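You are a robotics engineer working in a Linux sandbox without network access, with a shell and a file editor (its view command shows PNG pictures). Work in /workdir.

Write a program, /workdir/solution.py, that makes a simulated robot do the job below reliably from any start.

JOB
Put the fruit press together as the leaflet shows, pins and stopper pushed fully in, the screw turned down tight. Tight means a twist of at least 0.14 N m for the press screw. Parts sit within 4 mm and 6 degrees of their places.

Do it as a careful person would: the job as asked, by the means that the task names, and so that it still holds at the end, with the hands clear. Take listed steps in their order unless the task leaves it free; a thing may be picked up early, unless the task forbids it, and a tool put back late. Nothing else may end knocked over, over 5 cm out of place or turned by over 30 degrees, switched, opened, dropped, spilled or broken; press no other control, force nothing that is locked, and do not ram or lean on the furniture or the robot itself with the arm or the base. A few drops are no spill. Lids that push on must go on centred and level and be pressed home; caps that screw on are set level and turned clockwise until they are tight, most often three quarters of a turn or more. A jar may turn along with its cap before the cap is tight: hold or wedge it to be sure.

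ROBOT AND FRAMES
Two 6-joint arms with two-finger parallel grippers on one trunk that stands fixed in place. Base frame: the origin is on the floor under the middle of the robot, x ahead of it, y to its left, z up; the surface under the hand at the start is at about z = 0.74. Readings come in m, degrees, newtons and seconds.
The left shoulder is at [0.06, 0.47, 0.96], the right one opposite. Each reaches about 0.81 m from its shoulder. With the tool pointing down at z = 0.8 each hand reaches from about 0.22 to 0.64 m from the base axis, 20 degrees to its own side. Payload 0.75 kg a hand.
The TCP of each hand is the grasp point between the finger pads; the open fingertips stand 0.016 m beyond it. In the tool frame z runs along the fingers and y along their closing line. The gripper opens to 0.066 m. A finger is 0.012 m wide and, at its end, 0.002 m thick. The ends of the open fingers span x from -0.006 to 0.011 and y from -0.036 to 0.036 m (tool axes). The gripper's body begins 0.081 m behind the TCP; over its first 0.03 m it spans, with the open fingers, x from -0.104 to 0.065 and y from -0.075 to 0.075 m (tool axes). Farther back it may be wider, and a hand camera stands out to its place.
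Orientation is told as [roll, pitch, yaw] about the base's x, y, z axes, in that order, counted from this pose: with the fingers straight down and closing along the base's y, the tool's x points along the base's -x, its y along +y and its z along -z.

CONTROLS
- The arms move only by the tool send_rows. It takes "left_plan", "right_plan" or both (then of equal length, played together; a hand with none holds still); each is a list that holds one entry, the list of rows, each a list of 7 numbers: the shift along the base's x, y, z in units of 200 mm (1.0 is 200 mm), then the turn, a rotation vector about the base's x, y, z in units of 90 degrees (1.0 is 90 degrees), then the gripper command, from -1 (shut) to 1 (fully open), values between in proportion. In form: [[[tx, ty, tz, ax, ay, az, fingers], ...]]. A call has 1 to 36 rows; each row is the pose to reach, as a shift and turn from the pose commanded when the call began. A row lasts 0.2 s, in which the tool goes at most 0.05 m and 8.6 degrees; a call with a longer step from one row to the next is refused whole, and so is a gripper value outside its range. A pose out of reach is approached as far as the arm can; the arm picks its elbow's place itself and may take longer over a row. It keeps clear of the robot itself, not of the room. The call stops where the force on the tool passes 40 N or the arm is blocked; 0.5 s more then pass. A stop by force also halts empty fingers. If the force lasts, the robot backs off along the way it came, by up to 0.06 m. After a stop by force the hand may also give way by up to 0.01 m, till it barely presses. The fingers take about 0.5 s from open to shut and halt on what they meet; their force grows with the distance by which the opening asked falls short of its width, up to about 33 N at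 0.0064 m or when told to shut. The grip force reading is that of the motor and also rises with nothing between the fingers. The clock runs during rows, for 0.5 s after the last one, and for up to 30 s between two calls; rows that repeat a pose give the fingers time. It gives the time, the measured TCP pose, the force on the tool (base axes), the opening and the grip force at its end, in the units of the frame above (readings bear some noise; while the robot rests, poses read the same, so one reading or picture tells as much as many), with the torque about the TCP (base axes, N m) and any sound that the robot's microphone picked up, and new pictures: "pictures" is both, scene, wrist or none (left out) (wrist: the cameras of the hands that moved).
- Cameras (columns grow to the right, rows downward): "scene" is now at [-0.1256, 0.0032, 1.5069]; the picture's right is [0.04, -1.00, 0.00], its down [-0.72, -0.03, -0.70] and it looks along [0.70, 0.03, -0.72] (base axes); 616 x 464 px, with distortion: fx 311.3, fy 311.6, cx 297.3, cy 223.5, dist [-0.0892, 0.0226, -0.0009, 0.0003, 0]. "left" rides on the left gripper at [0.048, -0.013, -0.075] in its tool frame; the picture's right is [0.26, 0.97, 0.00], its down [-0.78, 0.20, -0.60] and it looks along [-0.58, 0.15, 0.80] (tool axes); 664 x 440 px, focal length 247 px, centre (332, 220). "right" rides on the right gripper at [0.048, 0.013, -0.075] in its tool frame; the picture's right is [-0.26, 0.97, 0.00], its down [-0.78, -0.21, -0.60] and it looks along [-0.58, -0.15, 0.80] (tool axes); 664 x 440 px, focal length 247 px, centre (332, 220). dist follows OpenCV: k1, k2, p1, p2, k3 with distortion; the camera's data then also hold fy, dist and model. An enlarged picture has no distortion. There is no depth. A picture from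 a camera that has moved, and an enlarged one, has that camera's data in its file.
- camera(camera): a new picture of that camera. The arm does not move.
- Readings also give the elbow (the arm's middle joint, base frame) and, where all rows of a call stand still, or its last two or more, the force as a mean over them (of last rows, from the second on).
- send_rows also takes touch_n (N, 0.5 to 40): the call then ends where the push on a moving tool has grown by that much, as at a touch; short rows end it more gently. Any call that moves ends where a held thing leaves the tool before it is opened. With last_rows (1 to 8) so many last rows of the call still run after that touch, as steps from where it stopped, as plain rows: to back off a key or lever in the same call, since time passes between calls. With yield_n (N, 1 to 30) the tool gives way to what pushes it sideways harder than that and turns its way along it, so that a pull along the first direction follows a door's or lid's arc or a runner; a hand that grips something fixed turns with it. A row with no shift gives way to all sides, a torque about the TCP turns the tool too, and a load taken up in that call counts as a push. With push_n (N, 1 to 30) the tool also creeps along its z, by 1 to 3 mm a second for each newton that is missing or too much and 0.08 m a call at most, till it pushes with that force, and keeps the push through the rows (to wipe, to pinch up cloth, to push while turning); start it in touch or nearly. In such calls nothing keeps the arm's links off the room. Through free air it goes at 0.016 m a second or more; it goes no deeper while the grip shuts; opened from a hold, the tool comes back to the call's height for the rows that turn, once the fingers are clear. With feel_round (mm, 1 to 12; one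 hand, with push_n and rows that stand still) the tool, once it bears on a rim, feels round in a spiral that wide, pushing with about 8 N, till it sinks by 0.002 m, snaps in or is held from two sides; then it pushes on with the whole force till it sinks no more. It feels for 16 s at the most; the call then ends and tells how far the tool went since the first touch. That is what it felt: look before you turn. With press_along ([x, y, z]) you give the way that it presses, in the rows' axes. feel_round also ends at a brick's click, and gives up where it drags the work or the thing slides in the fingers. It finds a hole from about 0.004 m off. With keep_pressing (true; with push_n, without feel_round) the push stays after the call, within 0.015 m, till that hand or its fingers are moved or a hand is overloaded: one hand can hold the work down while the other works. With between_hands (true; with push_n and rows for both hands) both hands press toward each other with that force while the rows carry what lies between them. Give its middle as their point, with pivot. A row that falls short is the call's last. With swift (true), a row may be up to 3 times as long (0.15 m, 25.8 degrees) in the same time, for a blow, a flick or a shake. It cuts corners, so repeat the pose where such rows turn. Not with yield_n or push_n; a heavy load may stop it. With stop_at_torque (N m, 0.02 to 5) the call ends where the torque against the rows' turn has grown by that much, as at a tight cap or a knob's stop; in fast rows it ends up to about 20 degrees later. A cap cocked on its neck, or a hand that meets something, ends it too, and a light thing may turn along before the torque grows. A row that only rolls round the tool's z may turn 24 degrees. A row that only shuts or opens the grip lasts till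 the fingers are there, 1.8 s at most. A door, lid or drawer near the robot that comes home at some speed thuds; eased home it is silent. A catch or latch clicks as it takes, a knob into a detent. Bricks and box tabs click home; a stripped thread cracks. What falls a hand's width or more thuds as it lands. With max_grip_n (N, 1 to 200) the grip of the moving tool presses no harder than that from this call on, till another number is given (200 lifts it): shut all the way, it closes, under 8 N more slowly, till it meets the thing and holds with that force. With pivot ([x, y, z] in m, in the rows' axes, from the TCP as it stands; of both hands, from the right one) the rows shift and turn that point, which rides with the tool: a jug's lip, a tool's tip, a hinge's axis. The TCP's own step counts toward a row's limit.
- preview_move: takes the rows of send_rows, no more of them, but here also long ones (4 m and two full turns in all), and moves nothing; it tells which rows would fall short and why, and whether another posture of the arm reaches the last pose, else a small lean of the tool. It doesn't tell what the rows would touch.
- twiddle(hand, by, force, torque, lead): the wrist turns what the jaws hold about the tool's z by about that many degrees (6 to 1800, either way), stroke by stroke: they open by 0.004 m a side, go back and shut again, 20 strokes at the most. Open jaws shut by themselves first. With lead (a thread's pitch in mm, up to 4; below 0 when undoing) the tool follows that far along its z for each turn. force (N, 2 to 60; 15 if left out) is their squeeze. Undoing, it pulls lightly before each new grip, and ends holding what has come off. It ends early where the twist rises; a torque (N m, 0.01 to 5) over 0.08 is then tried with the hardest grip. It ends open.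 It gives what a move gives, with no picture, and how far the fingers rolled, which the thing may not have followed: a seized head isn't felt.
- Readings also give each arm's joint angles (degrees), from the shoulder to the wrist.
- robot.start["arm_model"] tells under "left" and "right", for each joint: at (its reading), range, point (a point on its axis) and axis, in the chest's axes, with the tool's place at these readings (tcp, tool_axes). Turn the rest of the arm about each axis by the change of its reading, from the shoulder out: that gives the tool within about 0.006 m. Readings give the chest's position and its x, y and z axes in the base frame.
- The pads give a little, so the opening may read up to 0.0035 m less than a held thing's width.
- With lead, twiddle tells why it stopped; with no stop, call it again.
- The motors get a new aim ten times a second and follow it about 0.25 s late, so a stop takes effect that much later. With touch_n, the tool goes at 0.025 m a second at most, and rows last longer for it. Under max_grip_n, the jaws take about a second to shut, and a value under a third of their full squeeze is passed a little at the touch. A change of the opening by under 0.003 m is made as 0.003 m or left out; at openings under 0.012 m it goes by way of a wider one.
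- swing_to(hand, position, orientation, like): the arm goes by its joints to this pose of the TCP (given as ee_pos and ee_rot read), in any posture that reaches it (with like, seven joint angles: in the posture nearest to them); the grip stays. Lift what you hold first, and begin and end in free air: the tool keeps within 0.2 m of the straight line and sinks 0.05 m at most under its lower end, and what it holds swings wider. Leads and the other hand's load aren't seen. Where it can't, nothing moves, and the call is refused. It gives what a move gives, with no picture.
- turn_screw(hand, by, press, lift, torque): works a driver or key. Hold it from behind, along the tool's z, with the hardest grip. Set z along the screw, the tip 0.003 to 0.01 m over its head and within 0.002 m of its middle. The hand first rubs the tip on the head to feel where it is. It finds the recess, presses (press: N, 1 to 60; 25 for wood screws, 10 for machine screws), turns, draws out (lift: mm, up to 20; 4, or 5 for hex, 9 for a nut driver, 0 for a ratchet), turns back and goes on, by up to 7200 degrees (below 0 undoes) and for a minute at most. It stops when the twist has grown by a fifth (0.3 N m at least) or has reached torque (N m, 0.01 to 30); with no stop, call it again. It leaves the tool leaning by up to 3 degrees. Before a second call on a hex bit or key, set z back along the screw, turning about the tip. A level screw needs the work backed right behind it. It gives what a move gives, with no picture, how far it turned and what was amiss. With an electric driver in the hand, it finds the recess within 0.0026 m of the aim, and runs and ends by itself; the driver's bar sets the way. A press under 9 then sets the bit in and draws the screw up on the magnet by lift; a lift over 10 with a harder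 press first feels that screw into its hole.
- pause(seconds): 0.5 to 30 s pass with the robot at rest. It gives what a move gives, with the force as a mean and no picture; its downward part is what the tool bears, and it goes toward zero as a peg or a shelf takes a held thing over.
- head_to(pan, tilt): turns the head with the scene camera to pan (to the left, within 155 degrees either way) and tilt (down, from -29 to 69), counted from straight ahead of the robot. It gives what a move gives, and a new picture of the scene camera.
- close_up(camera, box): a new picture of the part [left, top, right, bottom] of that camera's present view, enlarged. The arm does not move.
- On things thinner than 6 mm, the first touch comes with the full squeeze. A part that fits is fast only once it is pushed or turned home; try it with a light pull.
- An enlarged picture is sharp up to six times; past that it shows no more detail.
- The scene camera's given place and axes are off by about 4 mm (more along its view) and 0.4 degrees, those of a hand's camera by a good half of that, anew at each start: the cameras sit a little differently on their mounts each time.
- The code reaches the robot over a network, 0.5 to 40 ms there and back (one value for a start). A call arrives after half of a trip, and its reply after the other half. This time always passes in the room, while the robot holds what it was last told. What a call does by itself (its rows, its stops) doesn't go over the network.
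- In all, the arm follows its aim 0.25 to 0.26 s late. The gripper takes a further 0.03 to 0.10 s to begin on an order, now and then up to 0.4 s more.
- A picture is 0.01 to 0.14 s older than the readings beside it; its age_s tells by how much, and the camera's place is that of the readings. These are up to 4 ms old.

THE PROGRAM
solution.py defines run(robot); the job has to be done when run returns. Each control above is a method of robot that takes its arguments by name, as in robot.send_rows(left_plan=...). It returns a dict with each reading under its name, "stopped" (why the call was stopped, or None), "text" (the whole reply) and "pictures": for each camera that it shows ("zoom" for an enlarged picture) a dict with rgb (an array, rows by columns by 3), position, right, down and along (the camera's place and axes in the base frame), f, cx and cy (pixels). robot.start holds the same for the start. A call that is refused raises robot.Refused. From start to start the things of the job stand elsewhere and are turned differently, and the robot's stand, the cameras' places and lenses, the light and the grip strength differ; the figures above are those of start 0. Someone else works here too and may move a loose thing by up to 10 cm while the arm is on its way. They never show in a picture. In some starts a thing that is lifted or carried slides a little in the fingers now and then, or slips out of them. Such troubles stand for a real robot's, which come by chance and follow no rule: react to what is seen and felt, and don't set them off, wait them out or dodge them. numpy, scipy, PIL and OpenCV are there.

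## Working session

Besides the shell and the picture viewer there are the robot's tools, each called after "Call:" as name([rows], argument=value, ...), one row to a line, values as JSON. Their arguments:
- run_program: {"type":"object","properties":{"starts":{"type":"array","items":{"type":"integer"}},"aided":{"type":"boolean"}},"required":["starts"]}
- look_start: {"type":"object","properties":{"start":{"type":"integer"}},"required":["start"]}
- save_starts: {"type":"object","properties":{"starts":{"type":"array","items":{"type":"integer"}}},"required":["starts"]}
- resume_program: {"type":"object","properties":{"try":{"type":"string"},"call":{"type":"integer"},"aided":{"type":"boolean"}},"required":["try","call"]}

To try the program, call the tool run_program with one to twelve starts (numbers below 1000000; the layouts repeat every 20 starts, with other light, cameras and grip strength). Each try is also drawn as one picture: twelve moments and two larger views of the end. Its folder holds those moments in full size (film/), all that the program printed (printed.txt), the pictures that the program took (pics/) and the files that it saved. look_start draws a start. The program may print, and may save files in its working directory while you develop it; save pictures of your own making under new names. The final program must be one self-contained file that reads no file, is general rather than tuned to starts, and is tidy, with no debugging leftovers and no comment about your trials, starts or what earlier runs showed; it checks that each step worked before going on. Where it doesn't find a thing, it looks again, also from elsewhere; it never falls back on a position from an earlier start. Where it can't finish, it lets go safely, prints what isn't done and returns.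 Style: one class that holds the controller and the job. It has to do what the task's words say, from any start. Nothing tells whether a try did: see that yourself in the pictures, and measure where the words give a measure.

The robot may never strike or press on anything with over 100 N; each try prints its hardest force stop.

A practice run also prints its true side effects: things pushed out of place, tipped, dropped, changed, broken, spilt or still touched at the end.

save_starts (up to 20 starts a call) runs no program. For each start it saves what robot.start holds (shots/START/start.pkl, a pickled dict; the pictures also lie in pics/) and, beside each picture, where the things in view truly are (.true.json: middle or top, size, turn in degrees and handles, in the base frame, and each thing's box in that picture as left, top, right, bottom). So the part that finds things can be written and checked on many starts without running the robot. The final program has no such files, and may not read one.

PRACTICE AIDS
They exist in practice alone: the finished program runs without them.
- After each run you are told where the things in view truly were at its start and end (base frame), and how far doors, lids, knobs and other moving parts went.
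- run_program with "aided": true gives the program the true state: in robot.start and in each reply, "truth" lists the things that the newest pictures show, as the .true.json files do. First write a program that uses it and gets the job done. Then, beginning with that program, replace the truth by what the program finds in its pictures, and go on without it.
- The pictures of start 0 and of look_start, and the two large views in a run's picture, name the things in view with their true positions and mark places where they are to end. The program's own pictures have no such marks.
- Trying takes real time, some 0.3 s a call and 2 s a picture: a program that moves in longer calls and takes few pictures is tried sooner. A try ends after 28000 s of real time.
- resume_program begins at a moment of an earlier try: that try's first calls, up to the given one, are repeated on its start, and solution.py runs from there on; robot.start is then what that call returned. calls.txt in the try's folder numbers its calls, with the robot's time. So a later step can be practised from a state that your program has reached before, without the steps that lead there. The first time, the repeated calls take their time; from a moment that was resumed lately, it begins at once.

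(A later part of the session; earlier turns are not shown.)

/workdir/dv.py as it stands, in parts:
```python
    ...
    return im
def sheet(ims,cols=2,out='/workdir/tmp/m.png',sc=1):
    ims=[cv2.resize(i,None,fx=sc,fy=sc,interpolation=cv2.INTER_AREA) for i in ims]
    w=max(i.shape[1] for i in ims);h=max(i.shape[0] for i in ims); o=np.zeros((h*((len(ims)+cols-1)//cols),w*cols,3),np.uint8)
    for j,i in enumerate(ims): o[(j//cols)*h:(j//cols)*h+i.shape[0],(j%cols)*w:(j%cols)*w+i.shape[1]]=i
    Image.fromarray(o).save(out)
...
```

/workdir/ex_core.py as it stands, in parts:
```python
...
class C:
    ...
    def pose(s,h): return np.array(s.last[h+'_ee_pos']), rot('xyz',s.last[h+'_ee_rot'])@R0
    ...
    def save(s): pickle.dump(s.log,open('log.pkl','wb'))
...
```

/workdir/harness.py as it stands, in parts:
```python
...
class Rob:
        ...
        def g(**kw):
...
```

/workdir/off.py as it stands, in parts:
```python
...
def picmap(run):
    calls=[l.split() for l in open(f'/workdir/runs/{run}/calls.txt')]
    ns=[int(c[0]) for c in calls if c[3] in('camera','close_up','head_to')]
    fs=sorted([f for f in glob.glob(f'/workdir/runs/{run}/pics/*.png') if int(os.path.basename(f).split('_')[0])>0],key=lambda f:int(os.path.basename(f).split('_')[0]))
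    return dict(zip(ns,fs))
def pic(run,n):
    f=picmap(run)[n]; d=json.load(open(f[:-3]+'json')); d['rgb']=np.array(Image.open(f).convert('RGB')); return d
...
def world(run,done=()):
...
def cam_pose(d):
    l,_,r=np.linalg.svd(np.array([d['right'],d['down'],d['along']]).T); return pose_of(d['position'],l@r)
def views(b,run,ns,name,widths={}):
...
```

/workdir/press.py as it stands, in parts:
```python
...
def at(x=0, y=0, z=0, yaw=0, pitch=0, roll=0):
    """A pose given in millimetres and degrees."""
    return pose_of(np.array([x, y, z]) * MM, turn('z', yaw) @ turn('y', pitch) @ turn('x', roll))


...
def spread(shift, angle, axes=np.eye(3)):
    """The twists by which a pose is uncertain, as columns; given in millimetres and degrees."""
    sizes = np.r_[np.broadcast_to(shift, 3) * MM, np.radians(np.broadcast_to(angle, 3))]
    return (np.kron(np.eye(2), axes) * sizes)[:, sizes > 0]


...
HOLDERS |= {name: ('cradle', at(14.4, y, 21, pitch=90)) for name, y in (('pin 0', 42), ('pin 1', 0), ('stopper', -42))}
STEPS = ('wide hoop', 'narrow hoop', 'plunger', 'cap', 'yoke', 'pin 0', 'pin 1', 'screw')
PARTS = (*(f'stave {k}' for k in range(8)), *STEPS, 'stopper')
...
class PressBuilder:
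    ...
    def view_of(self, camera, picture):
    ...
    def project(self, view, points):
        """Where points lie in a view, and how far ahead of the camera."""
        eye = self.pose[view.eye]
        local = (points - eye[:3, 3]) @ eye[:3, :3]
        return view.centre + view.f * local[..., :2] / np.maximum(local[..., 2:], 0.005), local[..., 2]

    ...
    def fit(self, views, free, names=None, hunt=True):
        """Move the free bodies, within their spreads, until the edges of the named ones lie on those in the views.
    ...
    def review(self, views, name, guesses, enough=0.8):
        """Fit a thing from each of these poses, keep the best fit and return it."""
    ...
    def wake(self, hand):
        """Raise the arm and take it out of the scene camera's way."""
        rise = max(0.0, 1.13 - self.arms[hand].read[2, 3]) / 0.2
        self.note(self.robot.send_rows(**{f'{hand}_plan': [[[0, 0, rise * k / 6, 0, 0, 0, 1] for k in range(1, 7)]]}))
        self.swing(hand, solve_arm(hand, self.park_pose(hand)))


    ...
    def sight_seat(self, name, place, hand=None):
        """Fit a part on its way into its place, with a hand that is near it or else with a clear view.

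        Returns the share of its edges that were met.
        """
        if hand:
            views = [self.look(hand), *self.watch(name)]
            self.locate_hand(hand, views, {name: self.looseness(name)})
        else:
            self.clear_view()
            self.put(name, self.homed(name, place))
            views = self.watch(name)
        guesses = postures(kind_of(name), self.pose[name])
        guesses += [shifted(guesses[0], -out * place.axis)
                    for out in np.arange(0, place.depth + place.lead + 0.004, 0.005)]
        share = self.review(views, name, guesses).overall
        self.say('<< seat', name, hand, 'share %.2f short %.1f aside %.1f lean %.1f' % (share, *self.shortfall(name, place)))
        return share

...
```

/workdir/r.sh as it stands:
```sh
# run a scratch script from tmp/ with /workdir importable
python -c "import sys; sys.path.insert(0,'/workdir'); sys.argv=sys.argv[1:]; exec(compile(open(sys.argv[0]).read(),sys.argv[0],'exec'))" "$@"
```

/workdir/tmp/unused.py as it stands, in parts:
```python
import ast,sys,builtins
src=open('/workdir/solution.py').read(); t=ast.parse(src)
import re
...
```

View /workdir/runs/057_start137/film.png

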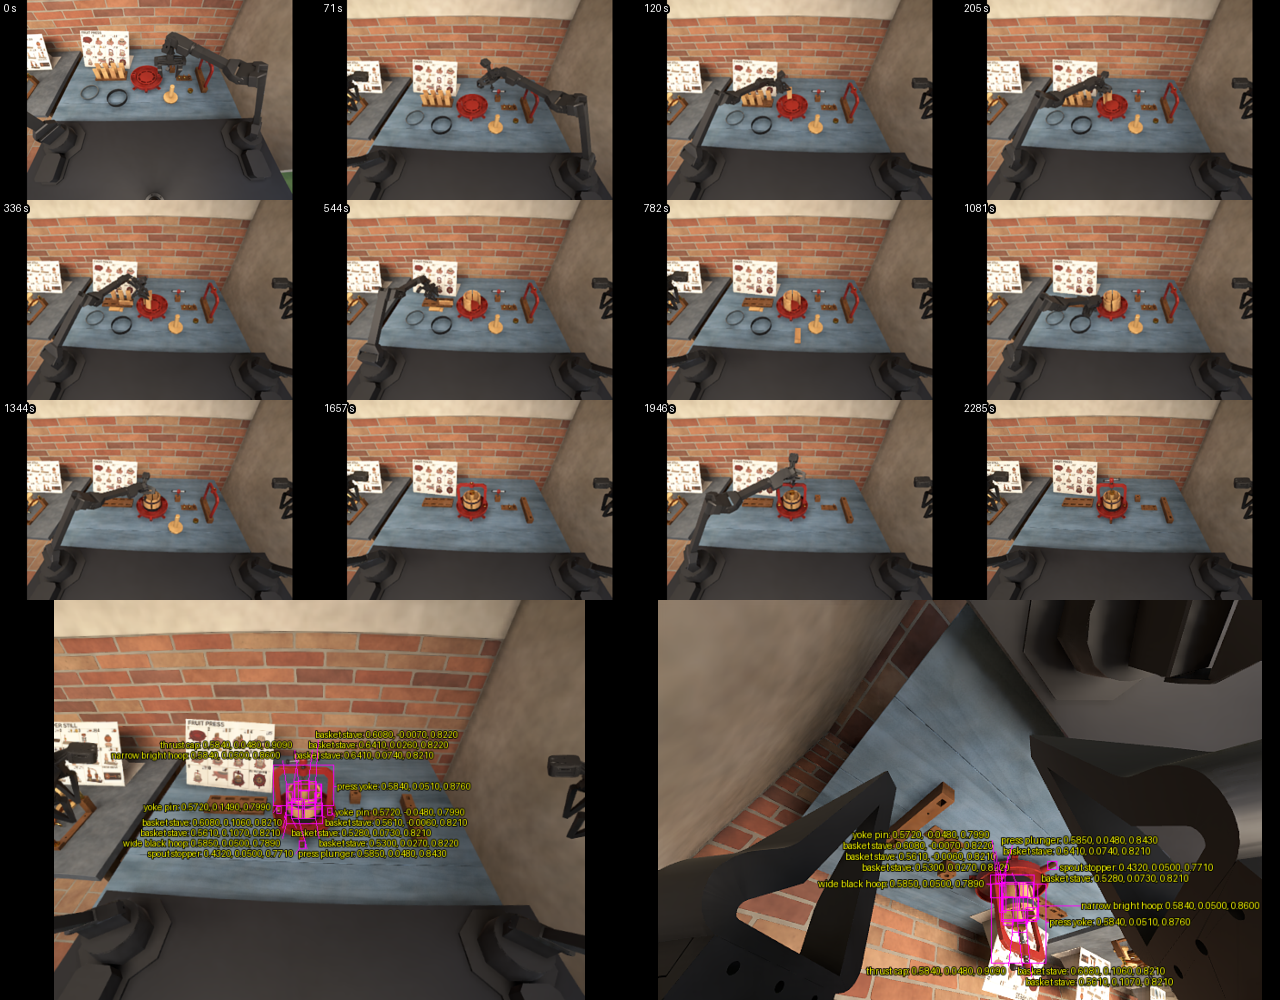

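```bash
cd /workdir; sed -n 2060,2125p solution.py; grep -n "TIGHTENING_FORCE\|^CRANK" solution.py; tail -22 runs/057_start130/calls.txt; ls runs/057_start130/pics | sort -n | tail -24
```

```text
        for attempt in range(14):
            self.clear_view()
            views = self.watch('plunger', self.bounds(*staves))
            for name, slot in list(staves.items()) * 2:
                self.review(views, name, postures('stave', slot.pose))
            leans = {name: np.degrees(self.pose[name][:3, 2] @ slot.pose[:3, 0]) for name, slot in staves.items()}
            name = max(leans, key=lambda name: abs(leans[name] - 0.4))
            if abs(leans[name] - 0.4) < 1.5 + 0.1 * attempt:
                return
            home = staves[name].pose
            if leans[name] > 0:
                lean, way, faces = 1, -1, [(1.7, 0, -8), (-0.3, 16, -3), (-0.3, -16, -3), (0.1, 14, 2), (0.1, -14, 2)]
            else:
                lean, way, faces = 2 if 'wide hoop' in self.done else -1, 1, [(-6.8, y, -9) for y in (0, 15, -15)]
            points = carry(self.pose[name] @ at(z=STAVE_TOP), np.array(faces) * MM)
            self.poke(name, home @ at(pitch=lean), points, way * home[:3, 0])
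        raise RuntimeError('the staves do not stand upright')

    def crank_tool(self, azimuth):
        """The pose of the left hand that has its fingertips in the way of the screw's bar at this azimuth."""
        hub = carry(self.pose['screw'], BAR_HEIGHT * MM * UP[None])[0]
        heading = bearing(hub - SHOULDER['left'])
        heading += 0.25 * wrapped(azimuth - heading - 180)
        return self.fingertip(hub + turn('z', azimuth) @ (CRANK, 0, -0.007), tool_axes(heading, 57))

    def sweep(self, start, end, force=0):
        """Lead the fingertips clockwise round the screw. Returns the azimuth that they get to."""
        azimuths = np.linspace(start, end, int((start - end) / 7) + 4)[1:].tolist() + [end] * 3 * (force > 3)
        self.trace('left', map(self.crank_tool, azimuths), force * turn('z', end - 90)[:, 0])
        tip = carry(self.pose['left'], FINGERTIP[None] * MM)[0]
        return end + wrapped(bearing(tip - self.pose['screw'][:3, 3]) - end)

    def sight_screw(self):
        """Find how the yoke leans and how the screw stands in it."""
        views = [self.look('left'), self.look('scene', self.bounds('screw', 'yoke'))]
        self.put('yoke', self.done['yoke'].pose)
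        self.locate_hand('left', views, {'yoke': spread((1.3, 0.8, 0.5), (0.3, 1.5, 0.3))})
        share = self.review(views, 'screw', postures('screw', self.pose['screw'])).overall
        if share < 0.4:
            raise RuntimeError('the screw is not seen in the yoke')

    def to_go(self):
        """By about how many degrees the screw has to be turned until it bears on the cap."""
        return (self.pose['screw'][2, 3] - TABLE - (CAP_TOP + 1) * MM) / LEAD * 360

    def stroke(self):
        """Push the bar round by half a turn, harder where it resists. Tells whether it stood the hardest push."""
        facing = bearing(SHOULDER['left'] - self.pose['screw'][:3, 3])
        bar, end = facing + wrapped(bearing(self.pose['screw'][:3, 1]) - facing, 180), facing - 107
        self.travel('left', shifted(self.crank_tool(bar + 35), 0.035 * UP))
        self.sight_screw()
        bar += wrapped(bearing(self.pose['screw'][:3, 1]) - bar, 180)
        self.glide('left', self.crank_tool(bar + 35))
        finger, force = self.sweep(bar + 35, np.clip(bar + 100 - self.to_go(), end, bar + 20)), 2
        while finger > end + 5 and force <= TIGHTENING_FORCE:
            before, finger = finger, self.sweep(finger, finger - (10 if force < 3 else 2), force)
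            if before - finger < 3:
                force += 6 if self.arms['left'].adrift else 2
            elif before - finger > 8:
                force = max(force - 2, 2)
        turned = finger - 12 - bar
        self.put('screw', self.pose['screw'] @ at(z=turned / 360 * LEAD / MM, yaw=turned))
        self.glide('left', self.crank_tool(finger + 10), push=STILL)
        self.glide('left', shifted(self.pose['left'], 0.035 * UP))
        return force > TIGHTENING_FORCE

252:LEAD, CRANK, TIGHTENING_FORCE = 0.008, 0.04, 10
2114:        while finger > end + 5 and force <= TIGHTENING_FORCE:
2124:        return force > TIGHTENING_FORCE
874 1488.1 s send_rows
875 1488.1 s camera
876 1488.2 s close_up
877 1488.2 s close_up
878 1490.8 s send_rows
879 1490.8 s camera
880 1490.9 s close_up
881 1491.0 s close_up
882 1493.1 s send_rows
883 1495.7 s send_rows
884 1503.0 s send_rows
885 1504.3 s send_rows
886 1504.4 s close_up
887 1504.5 s close_up
888 1504.8 s camera
889 1505.2 s close_up
890 1506.1 s close_up
891 1506.2 s close_up
892 1506.2 s close_up
893 1506.5 s close_up
894 1506.6 s close_up
895 1506.8 s close_up
936_zoom.json
936_zoom.png
937_zoom.json
937_zoom.png
943_zoom.json
943_zoom.png
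944_zoom.json
944_zoom.png
945_right.json
945_right.png
946_zoom.json
946_zoom.png
947_zoom.json
947_zoom.png
948_zoom.json
948_zoom.png
949_zoom.json
949_zoom.png
950_zoom.json
950_zoom.png
951_zoom.json
951_zoom.png
952_zoom.json
952_zoom.png
```

```bash
cd /workdir; cat > tmp/t11.py <<'EOF'
from off import *
import sys
runs=['057_start%d'%s for s in range(129,139)]
tiles=[]
for run in runs:
    b=world(run,['staves','wide hoop','narrow hoop','plunger','cap','yoke','pin 0','pin 1','stopper'])
    ns=sorted(picmap(run))[::-1][:140]
    target=b.pose['base'][:3,3]+(0,0,.2)
    got=[]
    for n in ns:
        d=pic(run,n)
        if d['position'][2]<1.4 or 'zoom' not in picmap(run)[n]: continue
        v=b.view_of('scene',d); w,_=b.project(v,np.array([target+(0,0,.1),target-(0,0,.17)]))
        if ((w>0)&(w<v.size)).all(): got.append((d['f'],n,v))
        if len(got)>=5: break
    f,n,v=max(got,key=lambda g:(round(g[0]/200),g[1])); v.n=n
    b.parent['screw']=None
    guesses=[b.pose['yoke'].copy() for _ in range(0)]
    for z in (176,180,184,190,200):
        for yaw in range(0,180,20): guesses.append(b.pose['base']@at(z=z,yaw=yaw))
    b.fit([v],{'scene camera':spread(1,.1)},['base','yoke'])
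    r=b.review([v],'screw',guesses,1)
    print(run,'call',n,'of',max(picmap(run)),'screw tip z %.1f'%((b.pose['screw'][2,3]-b.pose['base'][2,3])*1e3),'xy',((b.pose['screw']-b.pose['base'])[:2,3]*1e3).round(1),'share %.2f'%r.overall,flush=True)
    c,_=b.project(v,np.array([target+(0,0,.11),target+(-.17,0,-.2)])); h=int(c[1,1]-c[0,1]); x0=int(c[0,0]-h*.42); y0=int(c[0,1])
    tiles.append(np.array(Image.fromarray(v.rgb).crop((x0,y0,x0+int(h*.84),y0+h)).resize((336,400),Image.LANCZOS)))
    cv2.putText(tiles[-1],run[-3:],(5,22),0,.7,(255,255,0),2)
Image.fromarray(np.vstack([np.hstack(tiles[:5]),np.hstack(tiles[5:])])).save('/workdir/tmp/m.png')
EOF
timeout 560 sh r.sh tmp/t11.py
```

```text
057_start129 call 894 of 976 screw tip z 178.5 xy [0.8 0.9] share 0.70
057_start130 call 804 of 895 screw tip z 178.7 xy [ 0.9 -0.5] share 0.55
057_start131 call 817 of 908 screw tip z 179.8 xy [0.  0.3] share 0.64
057_start132 call 810 of 906 screw tip z 179.6 xy [-0.1 -0.3] share 0.34
057_start133 call 786 of 881 screw tip z 178.7 xy [0.9 0.5] share 0.74
057_start134 call 992 of 1082 screw tip z 178.7 xy [ 0.9 -0.1] share 0.65
057_start135 call 766 of 852 screw tip z 178.3 xy [ 0.9 -0.7] share 0.71
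057_start136 call 910 of 1012 screw tip z 178.6 xy [ 0.9 -0.6] share 0.68
057_start137 call 1183 of 1286 screw tip z 178.5 xy [ 0.9 -0.7] share 0.65
057_start138 call 761 of 845 screw tip z 179.7 xy [ 0. -0.] share 0.72
```

View /workdir/tmp/m.png

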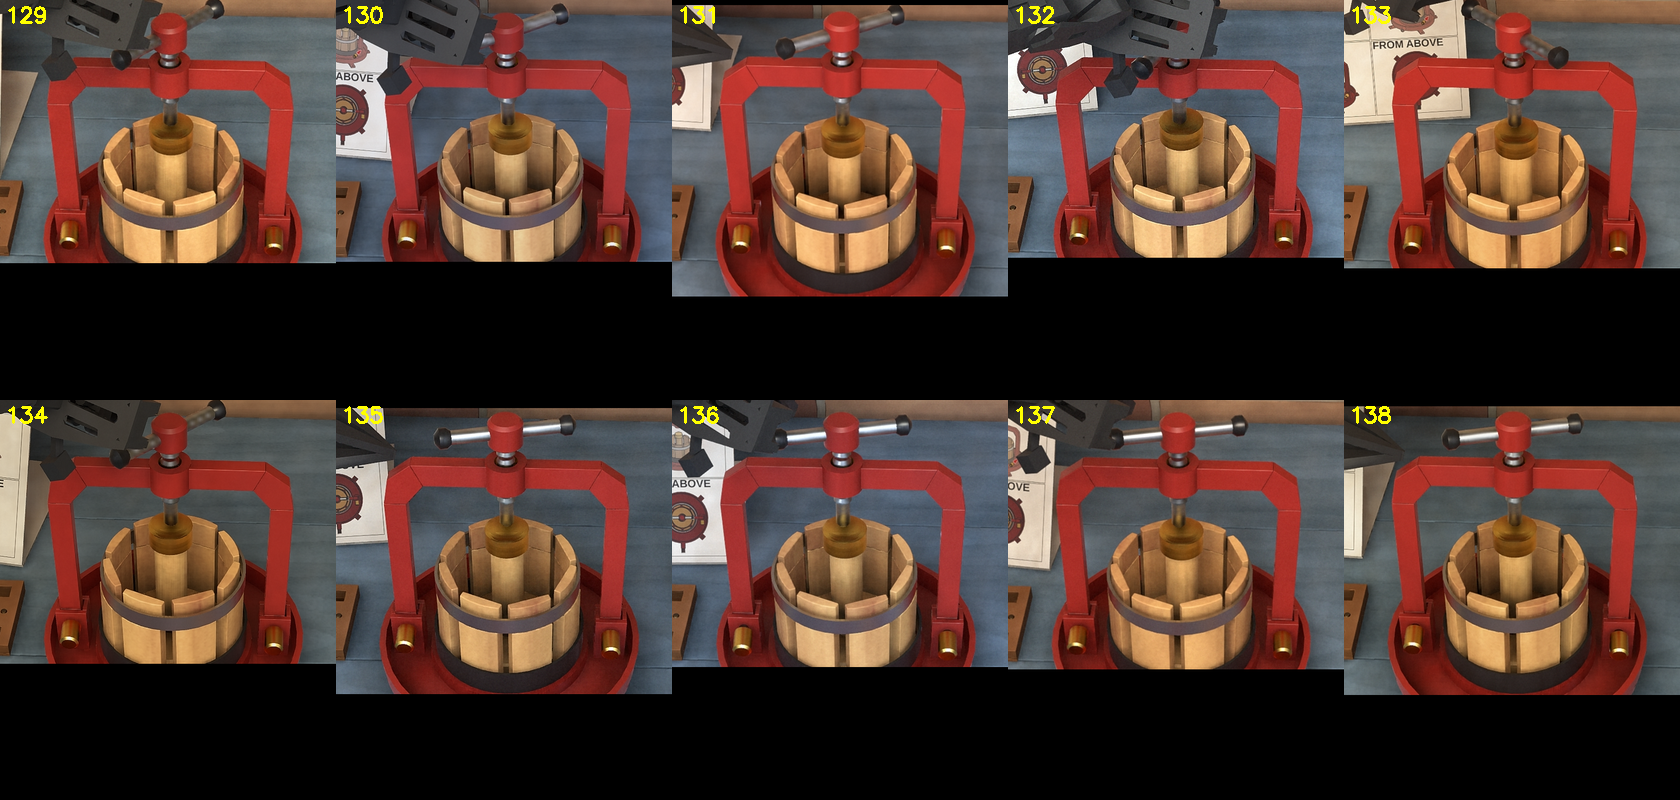

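```bash
cd /workdir; cmp solution.py runs/057_start138/solution.py && echo "same as tried"; grep -n "^class \|^import\|^from" solution.py; echo "-- file access / debug:"; grep -n -E "open\(|pickle|np\.load|imread|imwrite|\.save\(|truth|time\.sleep|TODO|debug" solution.py; echo "-- prints:"; grep -n "print(" solution.py; echo "-- comments:"; grep -n "#" solution.py; echo "-- words about trials:"; grep -n -i -E "\b(trial|earlier run|start [0-9]|run [0-9]|practice|layout)" solution.py; grep -n "^CAP_TOP\|CAP_TOP" solution.py | head -3; python - <<'EOF'
import ast
t=ast.parse(open('/workdir/solution.py').read())
for n in ast.walk(t):
    if isinstance(n,(ast.FunctionDef,ast.ClassDef)) and ast.get_docstring(n): print(n.name+':',ast.get_docstring(n).replace('\n',' ')[:170])
EOF
```

```text
same as tried
6:from collections import Counter
7:from contextlib import suppress
8:from itertools import chain, product, takewhile
9:from types import SimpleNamespace as Record
11:import cv2
12:import numpy as np
13:from scipy.optimize import linear_sum_assignment
14:from scipy.spatial.transform import Rotation
596:class PressBuilder:
-- file access / debug:
-- prints:
2292:                print('The press is put together.')
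2295:                print(f'Mishap: {mishap}.')
2300:        print('Not done:', ', '.join(self.undone()) or 'the last check')
-- comments:
25:# ---------------------------------------------------------------- poses
97:# ---------------------------------------------------------------- arms
167:# ---------------------------------------------------------------- shapes, in millimetres
537:# ---------------------------------------------------------------- pictures
623:    # ------------------------------------------------------------ the model of the room
673:    # ------------------------------------------------------------ seeing
1013:    # ------------------------------------------------------------ where the hands truly are
1077:    # ------------------------------------------------------------ keeping clear
1169:    # ------------------------------------------------------------ moving
1342:    # ------------------------------------------------------------ finding things
1520:    # ------------------------------------------------------------ choosing grasps
1617:    # ------------------------------------------------------------ taking and placing
1986:    # ------------------------------------------------------------ the job
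-- words about trials:
792:        trials = self.random.normal(0, 1.3, (3000, size))
793:        trials[0] = 0
795:            score = -1.5 * (trials ** 2).sum(axis=1)
797:                moved = where + (trials.astype(np.float32) @ moves.reshape(-1, size).T).reshape(len(trials), -1, 2)
799:            best = trials[np.argsort(-score)[:40]]
801:            trials = np.r_[best, np.repeat(best, 20, axis=0) + self.random.normal(size=(800, size)) @ noise.T]
1634:            trial = self.fit(views, {body: scale * doubt}, self.visible(body))
1635:            vouched = abs(self.pose[body] - pose)[2, 3] < 0.0025 or trial.level_evidence > best.level_evidence + 4
1636:            if vouched and trial.evidence > best.evidence + 1.5 + 0.04 * trial.shown:
1637:                best, pose = trial, self.pose[body]
251:CAP_TOP, BAR_HEIGHT, FINGERTIP = 179, 98, np.array([3.6, 0, 15.3])
2103:        return (self.pose['screw'][2, 3] - TABLE - (CAP_TOP + 1) * MM) / LEAD * 360
turn: The rotation matrix about the axis 'x', 'y' or 'z'.
at: A pose given in millimetres and degrees.
carry: Points of a body in the frame in which its pose (or each of a stack of poses) is given.
twisted: The pose shifted by twist[:3] and turned about its own origin by twist[3:], in base axes.
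gap: How far two poses are apart, in millimetres and degrees.
spread: The twists by which a pose is uncertain, as columns; given in millimetres and degrees.
tool_axes: The tool, tilted from straight down toward a heading; at a roll of zero its camera is underneath.
links: The frames of the six links and of the tool, for joint angles in degrees.
jacobian: The twist of the tool, or of a point that rides on it, for a turn of one degree in each joint.
solve_arm: The joint angles for a pose of the tool, the wrist always bent the same way; None if it is out of reach.
joint_give: By how many degrees each joint gives way to a force at a point.
joint_play: By how many degrees each joint sags under the arm and its load, and by how many friction holds it back.
lines: Straight edges from corner to corner.
ring: A round edge about the z axis, or the part of it that lies about the x axis.
barrel: The outline of a round body about the z axis.
tube: Round matter about the z axis.
block: Matter that fills three ranges.
shape: Gather features into arrays: edges, outlines, solids, points on the solids and points within them.  All edges border on the colour. The first so many solids have the tint
stave_shape: A stave stands on its origin; x is the way that its round face looks.
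yoke_shape: The yoke stands on its origin, its legs on the x axis.
screw_shape: The screw stands on its tip, its bar along the y axis.
peg: A pin or the stopper: its origin is the middle of its shank, z the way that it is pushed.
cradle_shape: Each pin has a saddle for its head and a notched post for its shank.
finger_shape: A finger in the tool frame of a shut gripper.
grasps: Poses of the tool on a part; the place lies so far beyond the tool's point, toward the fingertips.
rested: A part turned as in this pose, with its middle over the origin and its lowest point level with it.
stances: Poses of a part that is tipped by these angles toward every side.
twins: The poses in which a part looks much the same, turned over about its middle; a pin about that of its head.
postures: The poses that a part may take without leaving what it stands in.
seat: A place for a part, and how it goes in along the axis, in millimetres.  Depths count from the mouth, where the part begins to have so little play: that of the place, and 
squared: How a part moves as the fingers of this tool shut on it, when the grasp was meant to have that pose.
distances: The distance of each point from each solid, below zero within it.
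crossings: Which line from a point to the eye runs through which solid, and at what share of the way it comes out.
hidden: Which points a solid hides from the eye.
colour_masks: Where a picture is red, where it has the warm colour of wood or brass, and where that of brass alone.
edge_distances: For eight directions, the distance of each pixel from an edge of that direction within the gate.
pixels: The values of an image at the nearest pixels.
nearest_edges: How far along each normal the likeliest edge lies, and how strong it is.
rarity: Factors on the weights of edge points by which each direction of edge counts alike. Their mean is one.
PressBuilder: Sees the parts, moves the arms and builds the press.
family: A body and all that rides on it.
things: The bodies that are not part of the robot.
others: The things that do not belong to this one.
visible: Those of a body's family that have edges to see.
outline: Points on the edges of a body as seen from the eye, and the step along the edge at each.
look: A picture from a camera, enlarged to the given points as far as that stays sharp.
project: Where points lie in a view, and how far ahead of the camera.
finger_mask: The part of a hand camera's picture that its own fingers cover.
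screens: The bodies that can hide others in a view. The leaflet is known only roughly.
samples: The points on the edges of these bodies that a view should show, and how they move in it.
sensitivity: How the samples move in their picture with each of the free twists.
edge_gaps: How far it is from these pixels to the next edge of like direction.
hunt: The amounts of the free twists that bring most edges onto edges, searched at random from coarse to fine.
fit: Move the free bodies, within their spreads, until the edges of the named ones lie on those in the views.  Returns for each named body how many of its edge points were in 
looseness: The twists by which a thing that nothing holds may be off its known pose.
match: How well a body meets the views where it is known to be, give or take so many millimetres.
review: Fit a thing from each of these poses, keep the best fit and return it.
render: For each pixel of a view, which of these bodies it shows (-1 for none) and how far away that is.
unexplained: The view without the edges of other things, with the depth that they leave free and the colours' worth.  A colour speaks for the thing where no other thing accounts for i
props: The solids that a thing can rest on or against. The leaflet and the trunk are known only roughly.
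relief: How high the other things rise over the table, in square cells that begin at a corner.
search: Look for a thing that rests in one of these stances on whatever lies within reach of the middle.  Returns the best matches, each as its merit and its pose. The model is l
merit: How well a thing, fitted with these results, accounts for the edges and colours of the views.  A seam of the table could pass for a thing without a colour, so that has to
in_sight: Where points lie in a view, and whether nothing else hides them.
colour_worth: For each shift of these bodies, the mean worth of the colours within them, and the share in sight.
edge_worth: For each shift of these bodies, the share of their edges that lie on edges of the view, less chance.
error_terms: The twists that make up the way from the tool's reading to its true pose; the last six are local.
note: Bring the model of the robot up to these readings.
hand_spread: The twists by which the hand's true pose is uncertain.
learn: Take the pose that a fit has found for the hand into the model of its error.
locate_hand: Fit a hand, and the free bodies, to these views, and learn from it if it matches them.
joints_for: The joint readings at which the tool truly has this pose; None if it is out of reach.
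hull: Points on the hand at this opening, and on its load, in the tool frame.
room: The least distance of these points from the obstacles and the table.
route: Joint angles along a free way from where the arm is to the goal, with as wide a berth as can be had.
holding_joints: The aim of the motors at which the arm stays where it is.
ran: Take in the reply to a move toward this aim. Tells whether it ran to its end.
swing: Give the motors these joint angles outright. Only after this is their aim known exactly.
send: Give the motors these joint angles, one a row. Tells whether all rows ran.
play: How far each joint comes to rest beyond its aim, and how far friction holds it back.
follow: Lead the joints along a path, leaning the aims against sag and friction, and then let them rest.  A push, in newtons, builds up at the tool in the first steps. Without on
path_to: Joint angles, a row apart, along a free way to a pose.
travel: Go to a pose by a free way. The joints' friction alone can stop a quick move; it then goes on slowly.
trace: Lead the tool through poses that lie close together, as near to each as the arm gets.
glide: Move the tool in a straight line, by steps of at most the pace.
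settle: Bring the hand, or what it holds, to a goal: within the slack across the axis, and loosely along it.  Every joint that moves stops a little off its mark, so as few are mo
park_pose: Where a hand is out of the way and has the table in view.
park: Take a hand out of the way. Shut fingers would block its camera's view.
wake: Raise the arm and take it out of the scene camera's way.
grounded: The pose of a thing that has sunk from this one down to the table.
look_about: A view of the table round a point from the scene camera.
watch: Close views of a thing, or of these points, from the scene camera and from the hands that are parked.
look_down: A view round a point from the camera of a hand, with as little as can be in the way.
survey: Find all things on the table with the scene camera, turned a little differently at each attempt.
calibrate: Find how the hand's camera sits from its fingers, and the arm's error from views of the base.
comb: The best matches for a lost thing round a point, from the cameras at rest and, if closely, a hand above.
leads: Poses at which a lost thing may be: tipped, or fallen straight down, or round about, or anywhere.
recognise: Look closely at a pose from several sides. Returns the thing's merit there, less if one view denies it.
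find: Find a thing that is not where it was. The more leads there have been, the likelier is the best of them.
take_stock: See that every thing is where it is known to be, and find those that are not.
strain: How awkward a pose of the hand is: zero with room and reach to spare, infinite with none.
leaned: The tool turned about its point so that the wrist comes nearer to the shoulder.
way_to_take: The least awkward pose for this grasp on the part where it is. Poses are in the part's frame.
can_shut: Whether nothing but the part lies between the open fingers.
ways_to_take: The grasps that can be had on a part, the least awkward first; one that was tried before counts as worse.
way_to_leave: The least awkward turn of the part in its place, and depth for letting go, with the tool so on the part.
way_to_unload: The way to leave the held part in a place, as it sits in the fingers now.
plan: Of the ways to take a part, the one that is least awkward for bringing it to a place.
way_out: A shift that takes the open fingers clear of what lies between them.
sight: Look at a part with the hand's and the scene's camera, and fit the hand and the body that bears the part.  The body may be well off its known pose, or have slid down by s
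slack: The twists by which the held part may be off its known pose in the fingers.
sight_load: Find how the held part sits in the fingers; it may have slid or swung there.
grips: Whether the fingers still stand as far apart as on the part that they took.
grip: Shut the fingers on a part; where that fails, they open and draw back.
hold: Let a part ride on the hand, squared up between the fingers as the grasp was meant.
rub: Lead the held part once round a small circle about a pose, rocking it and pushing it along the axis.
slide: Lead the held part along a line, to so far from its origin; where it binds, rub it and push harder.  Returns how far it has got.
lift: Draw the held part out of what it stands in. Tells whether it came.
let_go: Open the fingers as far as there is room for them, and draw back. In a narrow place they open gently.
tool_for: The pose of the tool that brings its load to this pose.
find_mouth: Press the held part against the mouth of its place, then rub it round. Tells whether it went in so far.
advance: Slide the held part on for as long as it is seen to go straight. Tells whether it may be let go.
insert: Lead the held part into its place, far enough for letting go. Returns the pose that it should sink to.
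homed: The pose in its place that is nearest to how a part is turned now.
push_home: Push the held part along its axis, harder as long as it is not seen to be fully in.
set_down: Put the held part on the table.
leave: Leave the held part in a place.
fingertip: The pose of the tool that has its shut fingertips at a point.
way_to_poke: The least awkward hand and tool poses for pushing a part at a point, the given way, to a goal.
touches: Where and which way a finger can move a lying part: at its side or, with a poor hold, on its top.
shoves: Each touch and shift of a finger, how the part would move, and how it could move on toward the robot.
shove: Push a part to where there is more room for a grasp and less far to reach. Tells whether that was tried.
poke: Push a part at a point with the shut fingertips, the given way, to a goal, and onward by a shift.  Returns the hand that did it.
way_to_rack: The least awkward plan for standing a fallen stave in the rack, and the berth for it.
stand_up: Stand a fallen stave in the rack, and see which way round it stands there.
stave_cost: How awkward it is to use this stave now. One that has fallen waits unless it is handy or in the way.
choose_stave: The stave for this slot that leaves the easiest ones for the later slots, whose costs are given.
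set_staves: Fill the open slots. A stave that has fallen over is stood in the rack again on its way.
straighten: See that all staves stand upright. One that leans is pushed up, and a little farther if a hoop backs it.
crank_tool: The pose of the left hand that has its fingertips in the way of the screw's bar at this azimuth.
sweep: Lead the fingertips clockwise round the screw. Returns the azimuth that they get to.
sight_screw: Find how the yoke leans and how the screw stands in it.
to_go: By about how many degrees the screw has to be turned until it bears on the cap.
stroke: Push the bar round by half a turn, harder where it resists. Tells whether it stood the hardest push.
tighten: Turn the screw down by its bar with the shut fingertips until it is on the cap and gives way no more.
stand_yoke_up: Cranking leaves the yoke leaning in its sockets; a push at a leg brings it upright.
is_free: Whether no other thing comes so near to a part at this pose, the table and its holder aside.
berths: The free places in the holder that a stave, the yoke or the screw came in.
spots: Free places for putting a part down: its berths, then the table between the two arms.
work_free: Push a part about until there is a fair grasp on it.
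restage: Move a part to a spot from where one grasp serves to bring it to its place.
move: Take a part to a place and leave it there. Returns the hand that did it.
has_entered: Whether a part stands in the way that leads into its place.
shortfall: How far a part is short of its place and how far beside it, in millimetres, and by how much it leans.
push_in: Push a part that is short of its place: a pin is gripped for that, others are pressed down from above.
sight_seat: Fit a part on its way into its place, with a hand that is near it or else with a clear view.  Returns the share of its edges that were met.
press_in: See that a part sits in its place, and push it there if need be. A hand before a pin would hide it.
bring: Bring a part into its place. One that has got there half way is taken anew if it can be, else pushed on.
build: Do the job. After a mishap, take stock and go on from what is there, unless it keeps failing at one step.
assemble: Go through the leaflet's steps that are not done yet.
put_away: Put down what the hand holds at the first spot that it can get it to, at worst just as it hangs.
prepare: Get to know the table and the hands, unless that is done; then make sure of where everything is.
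berth: The least room along a stretch; near the ends of the way, less than elsewhere will do.
bother: The length of a way; for a load it counts as longer the farther out and the higher it runs.
```

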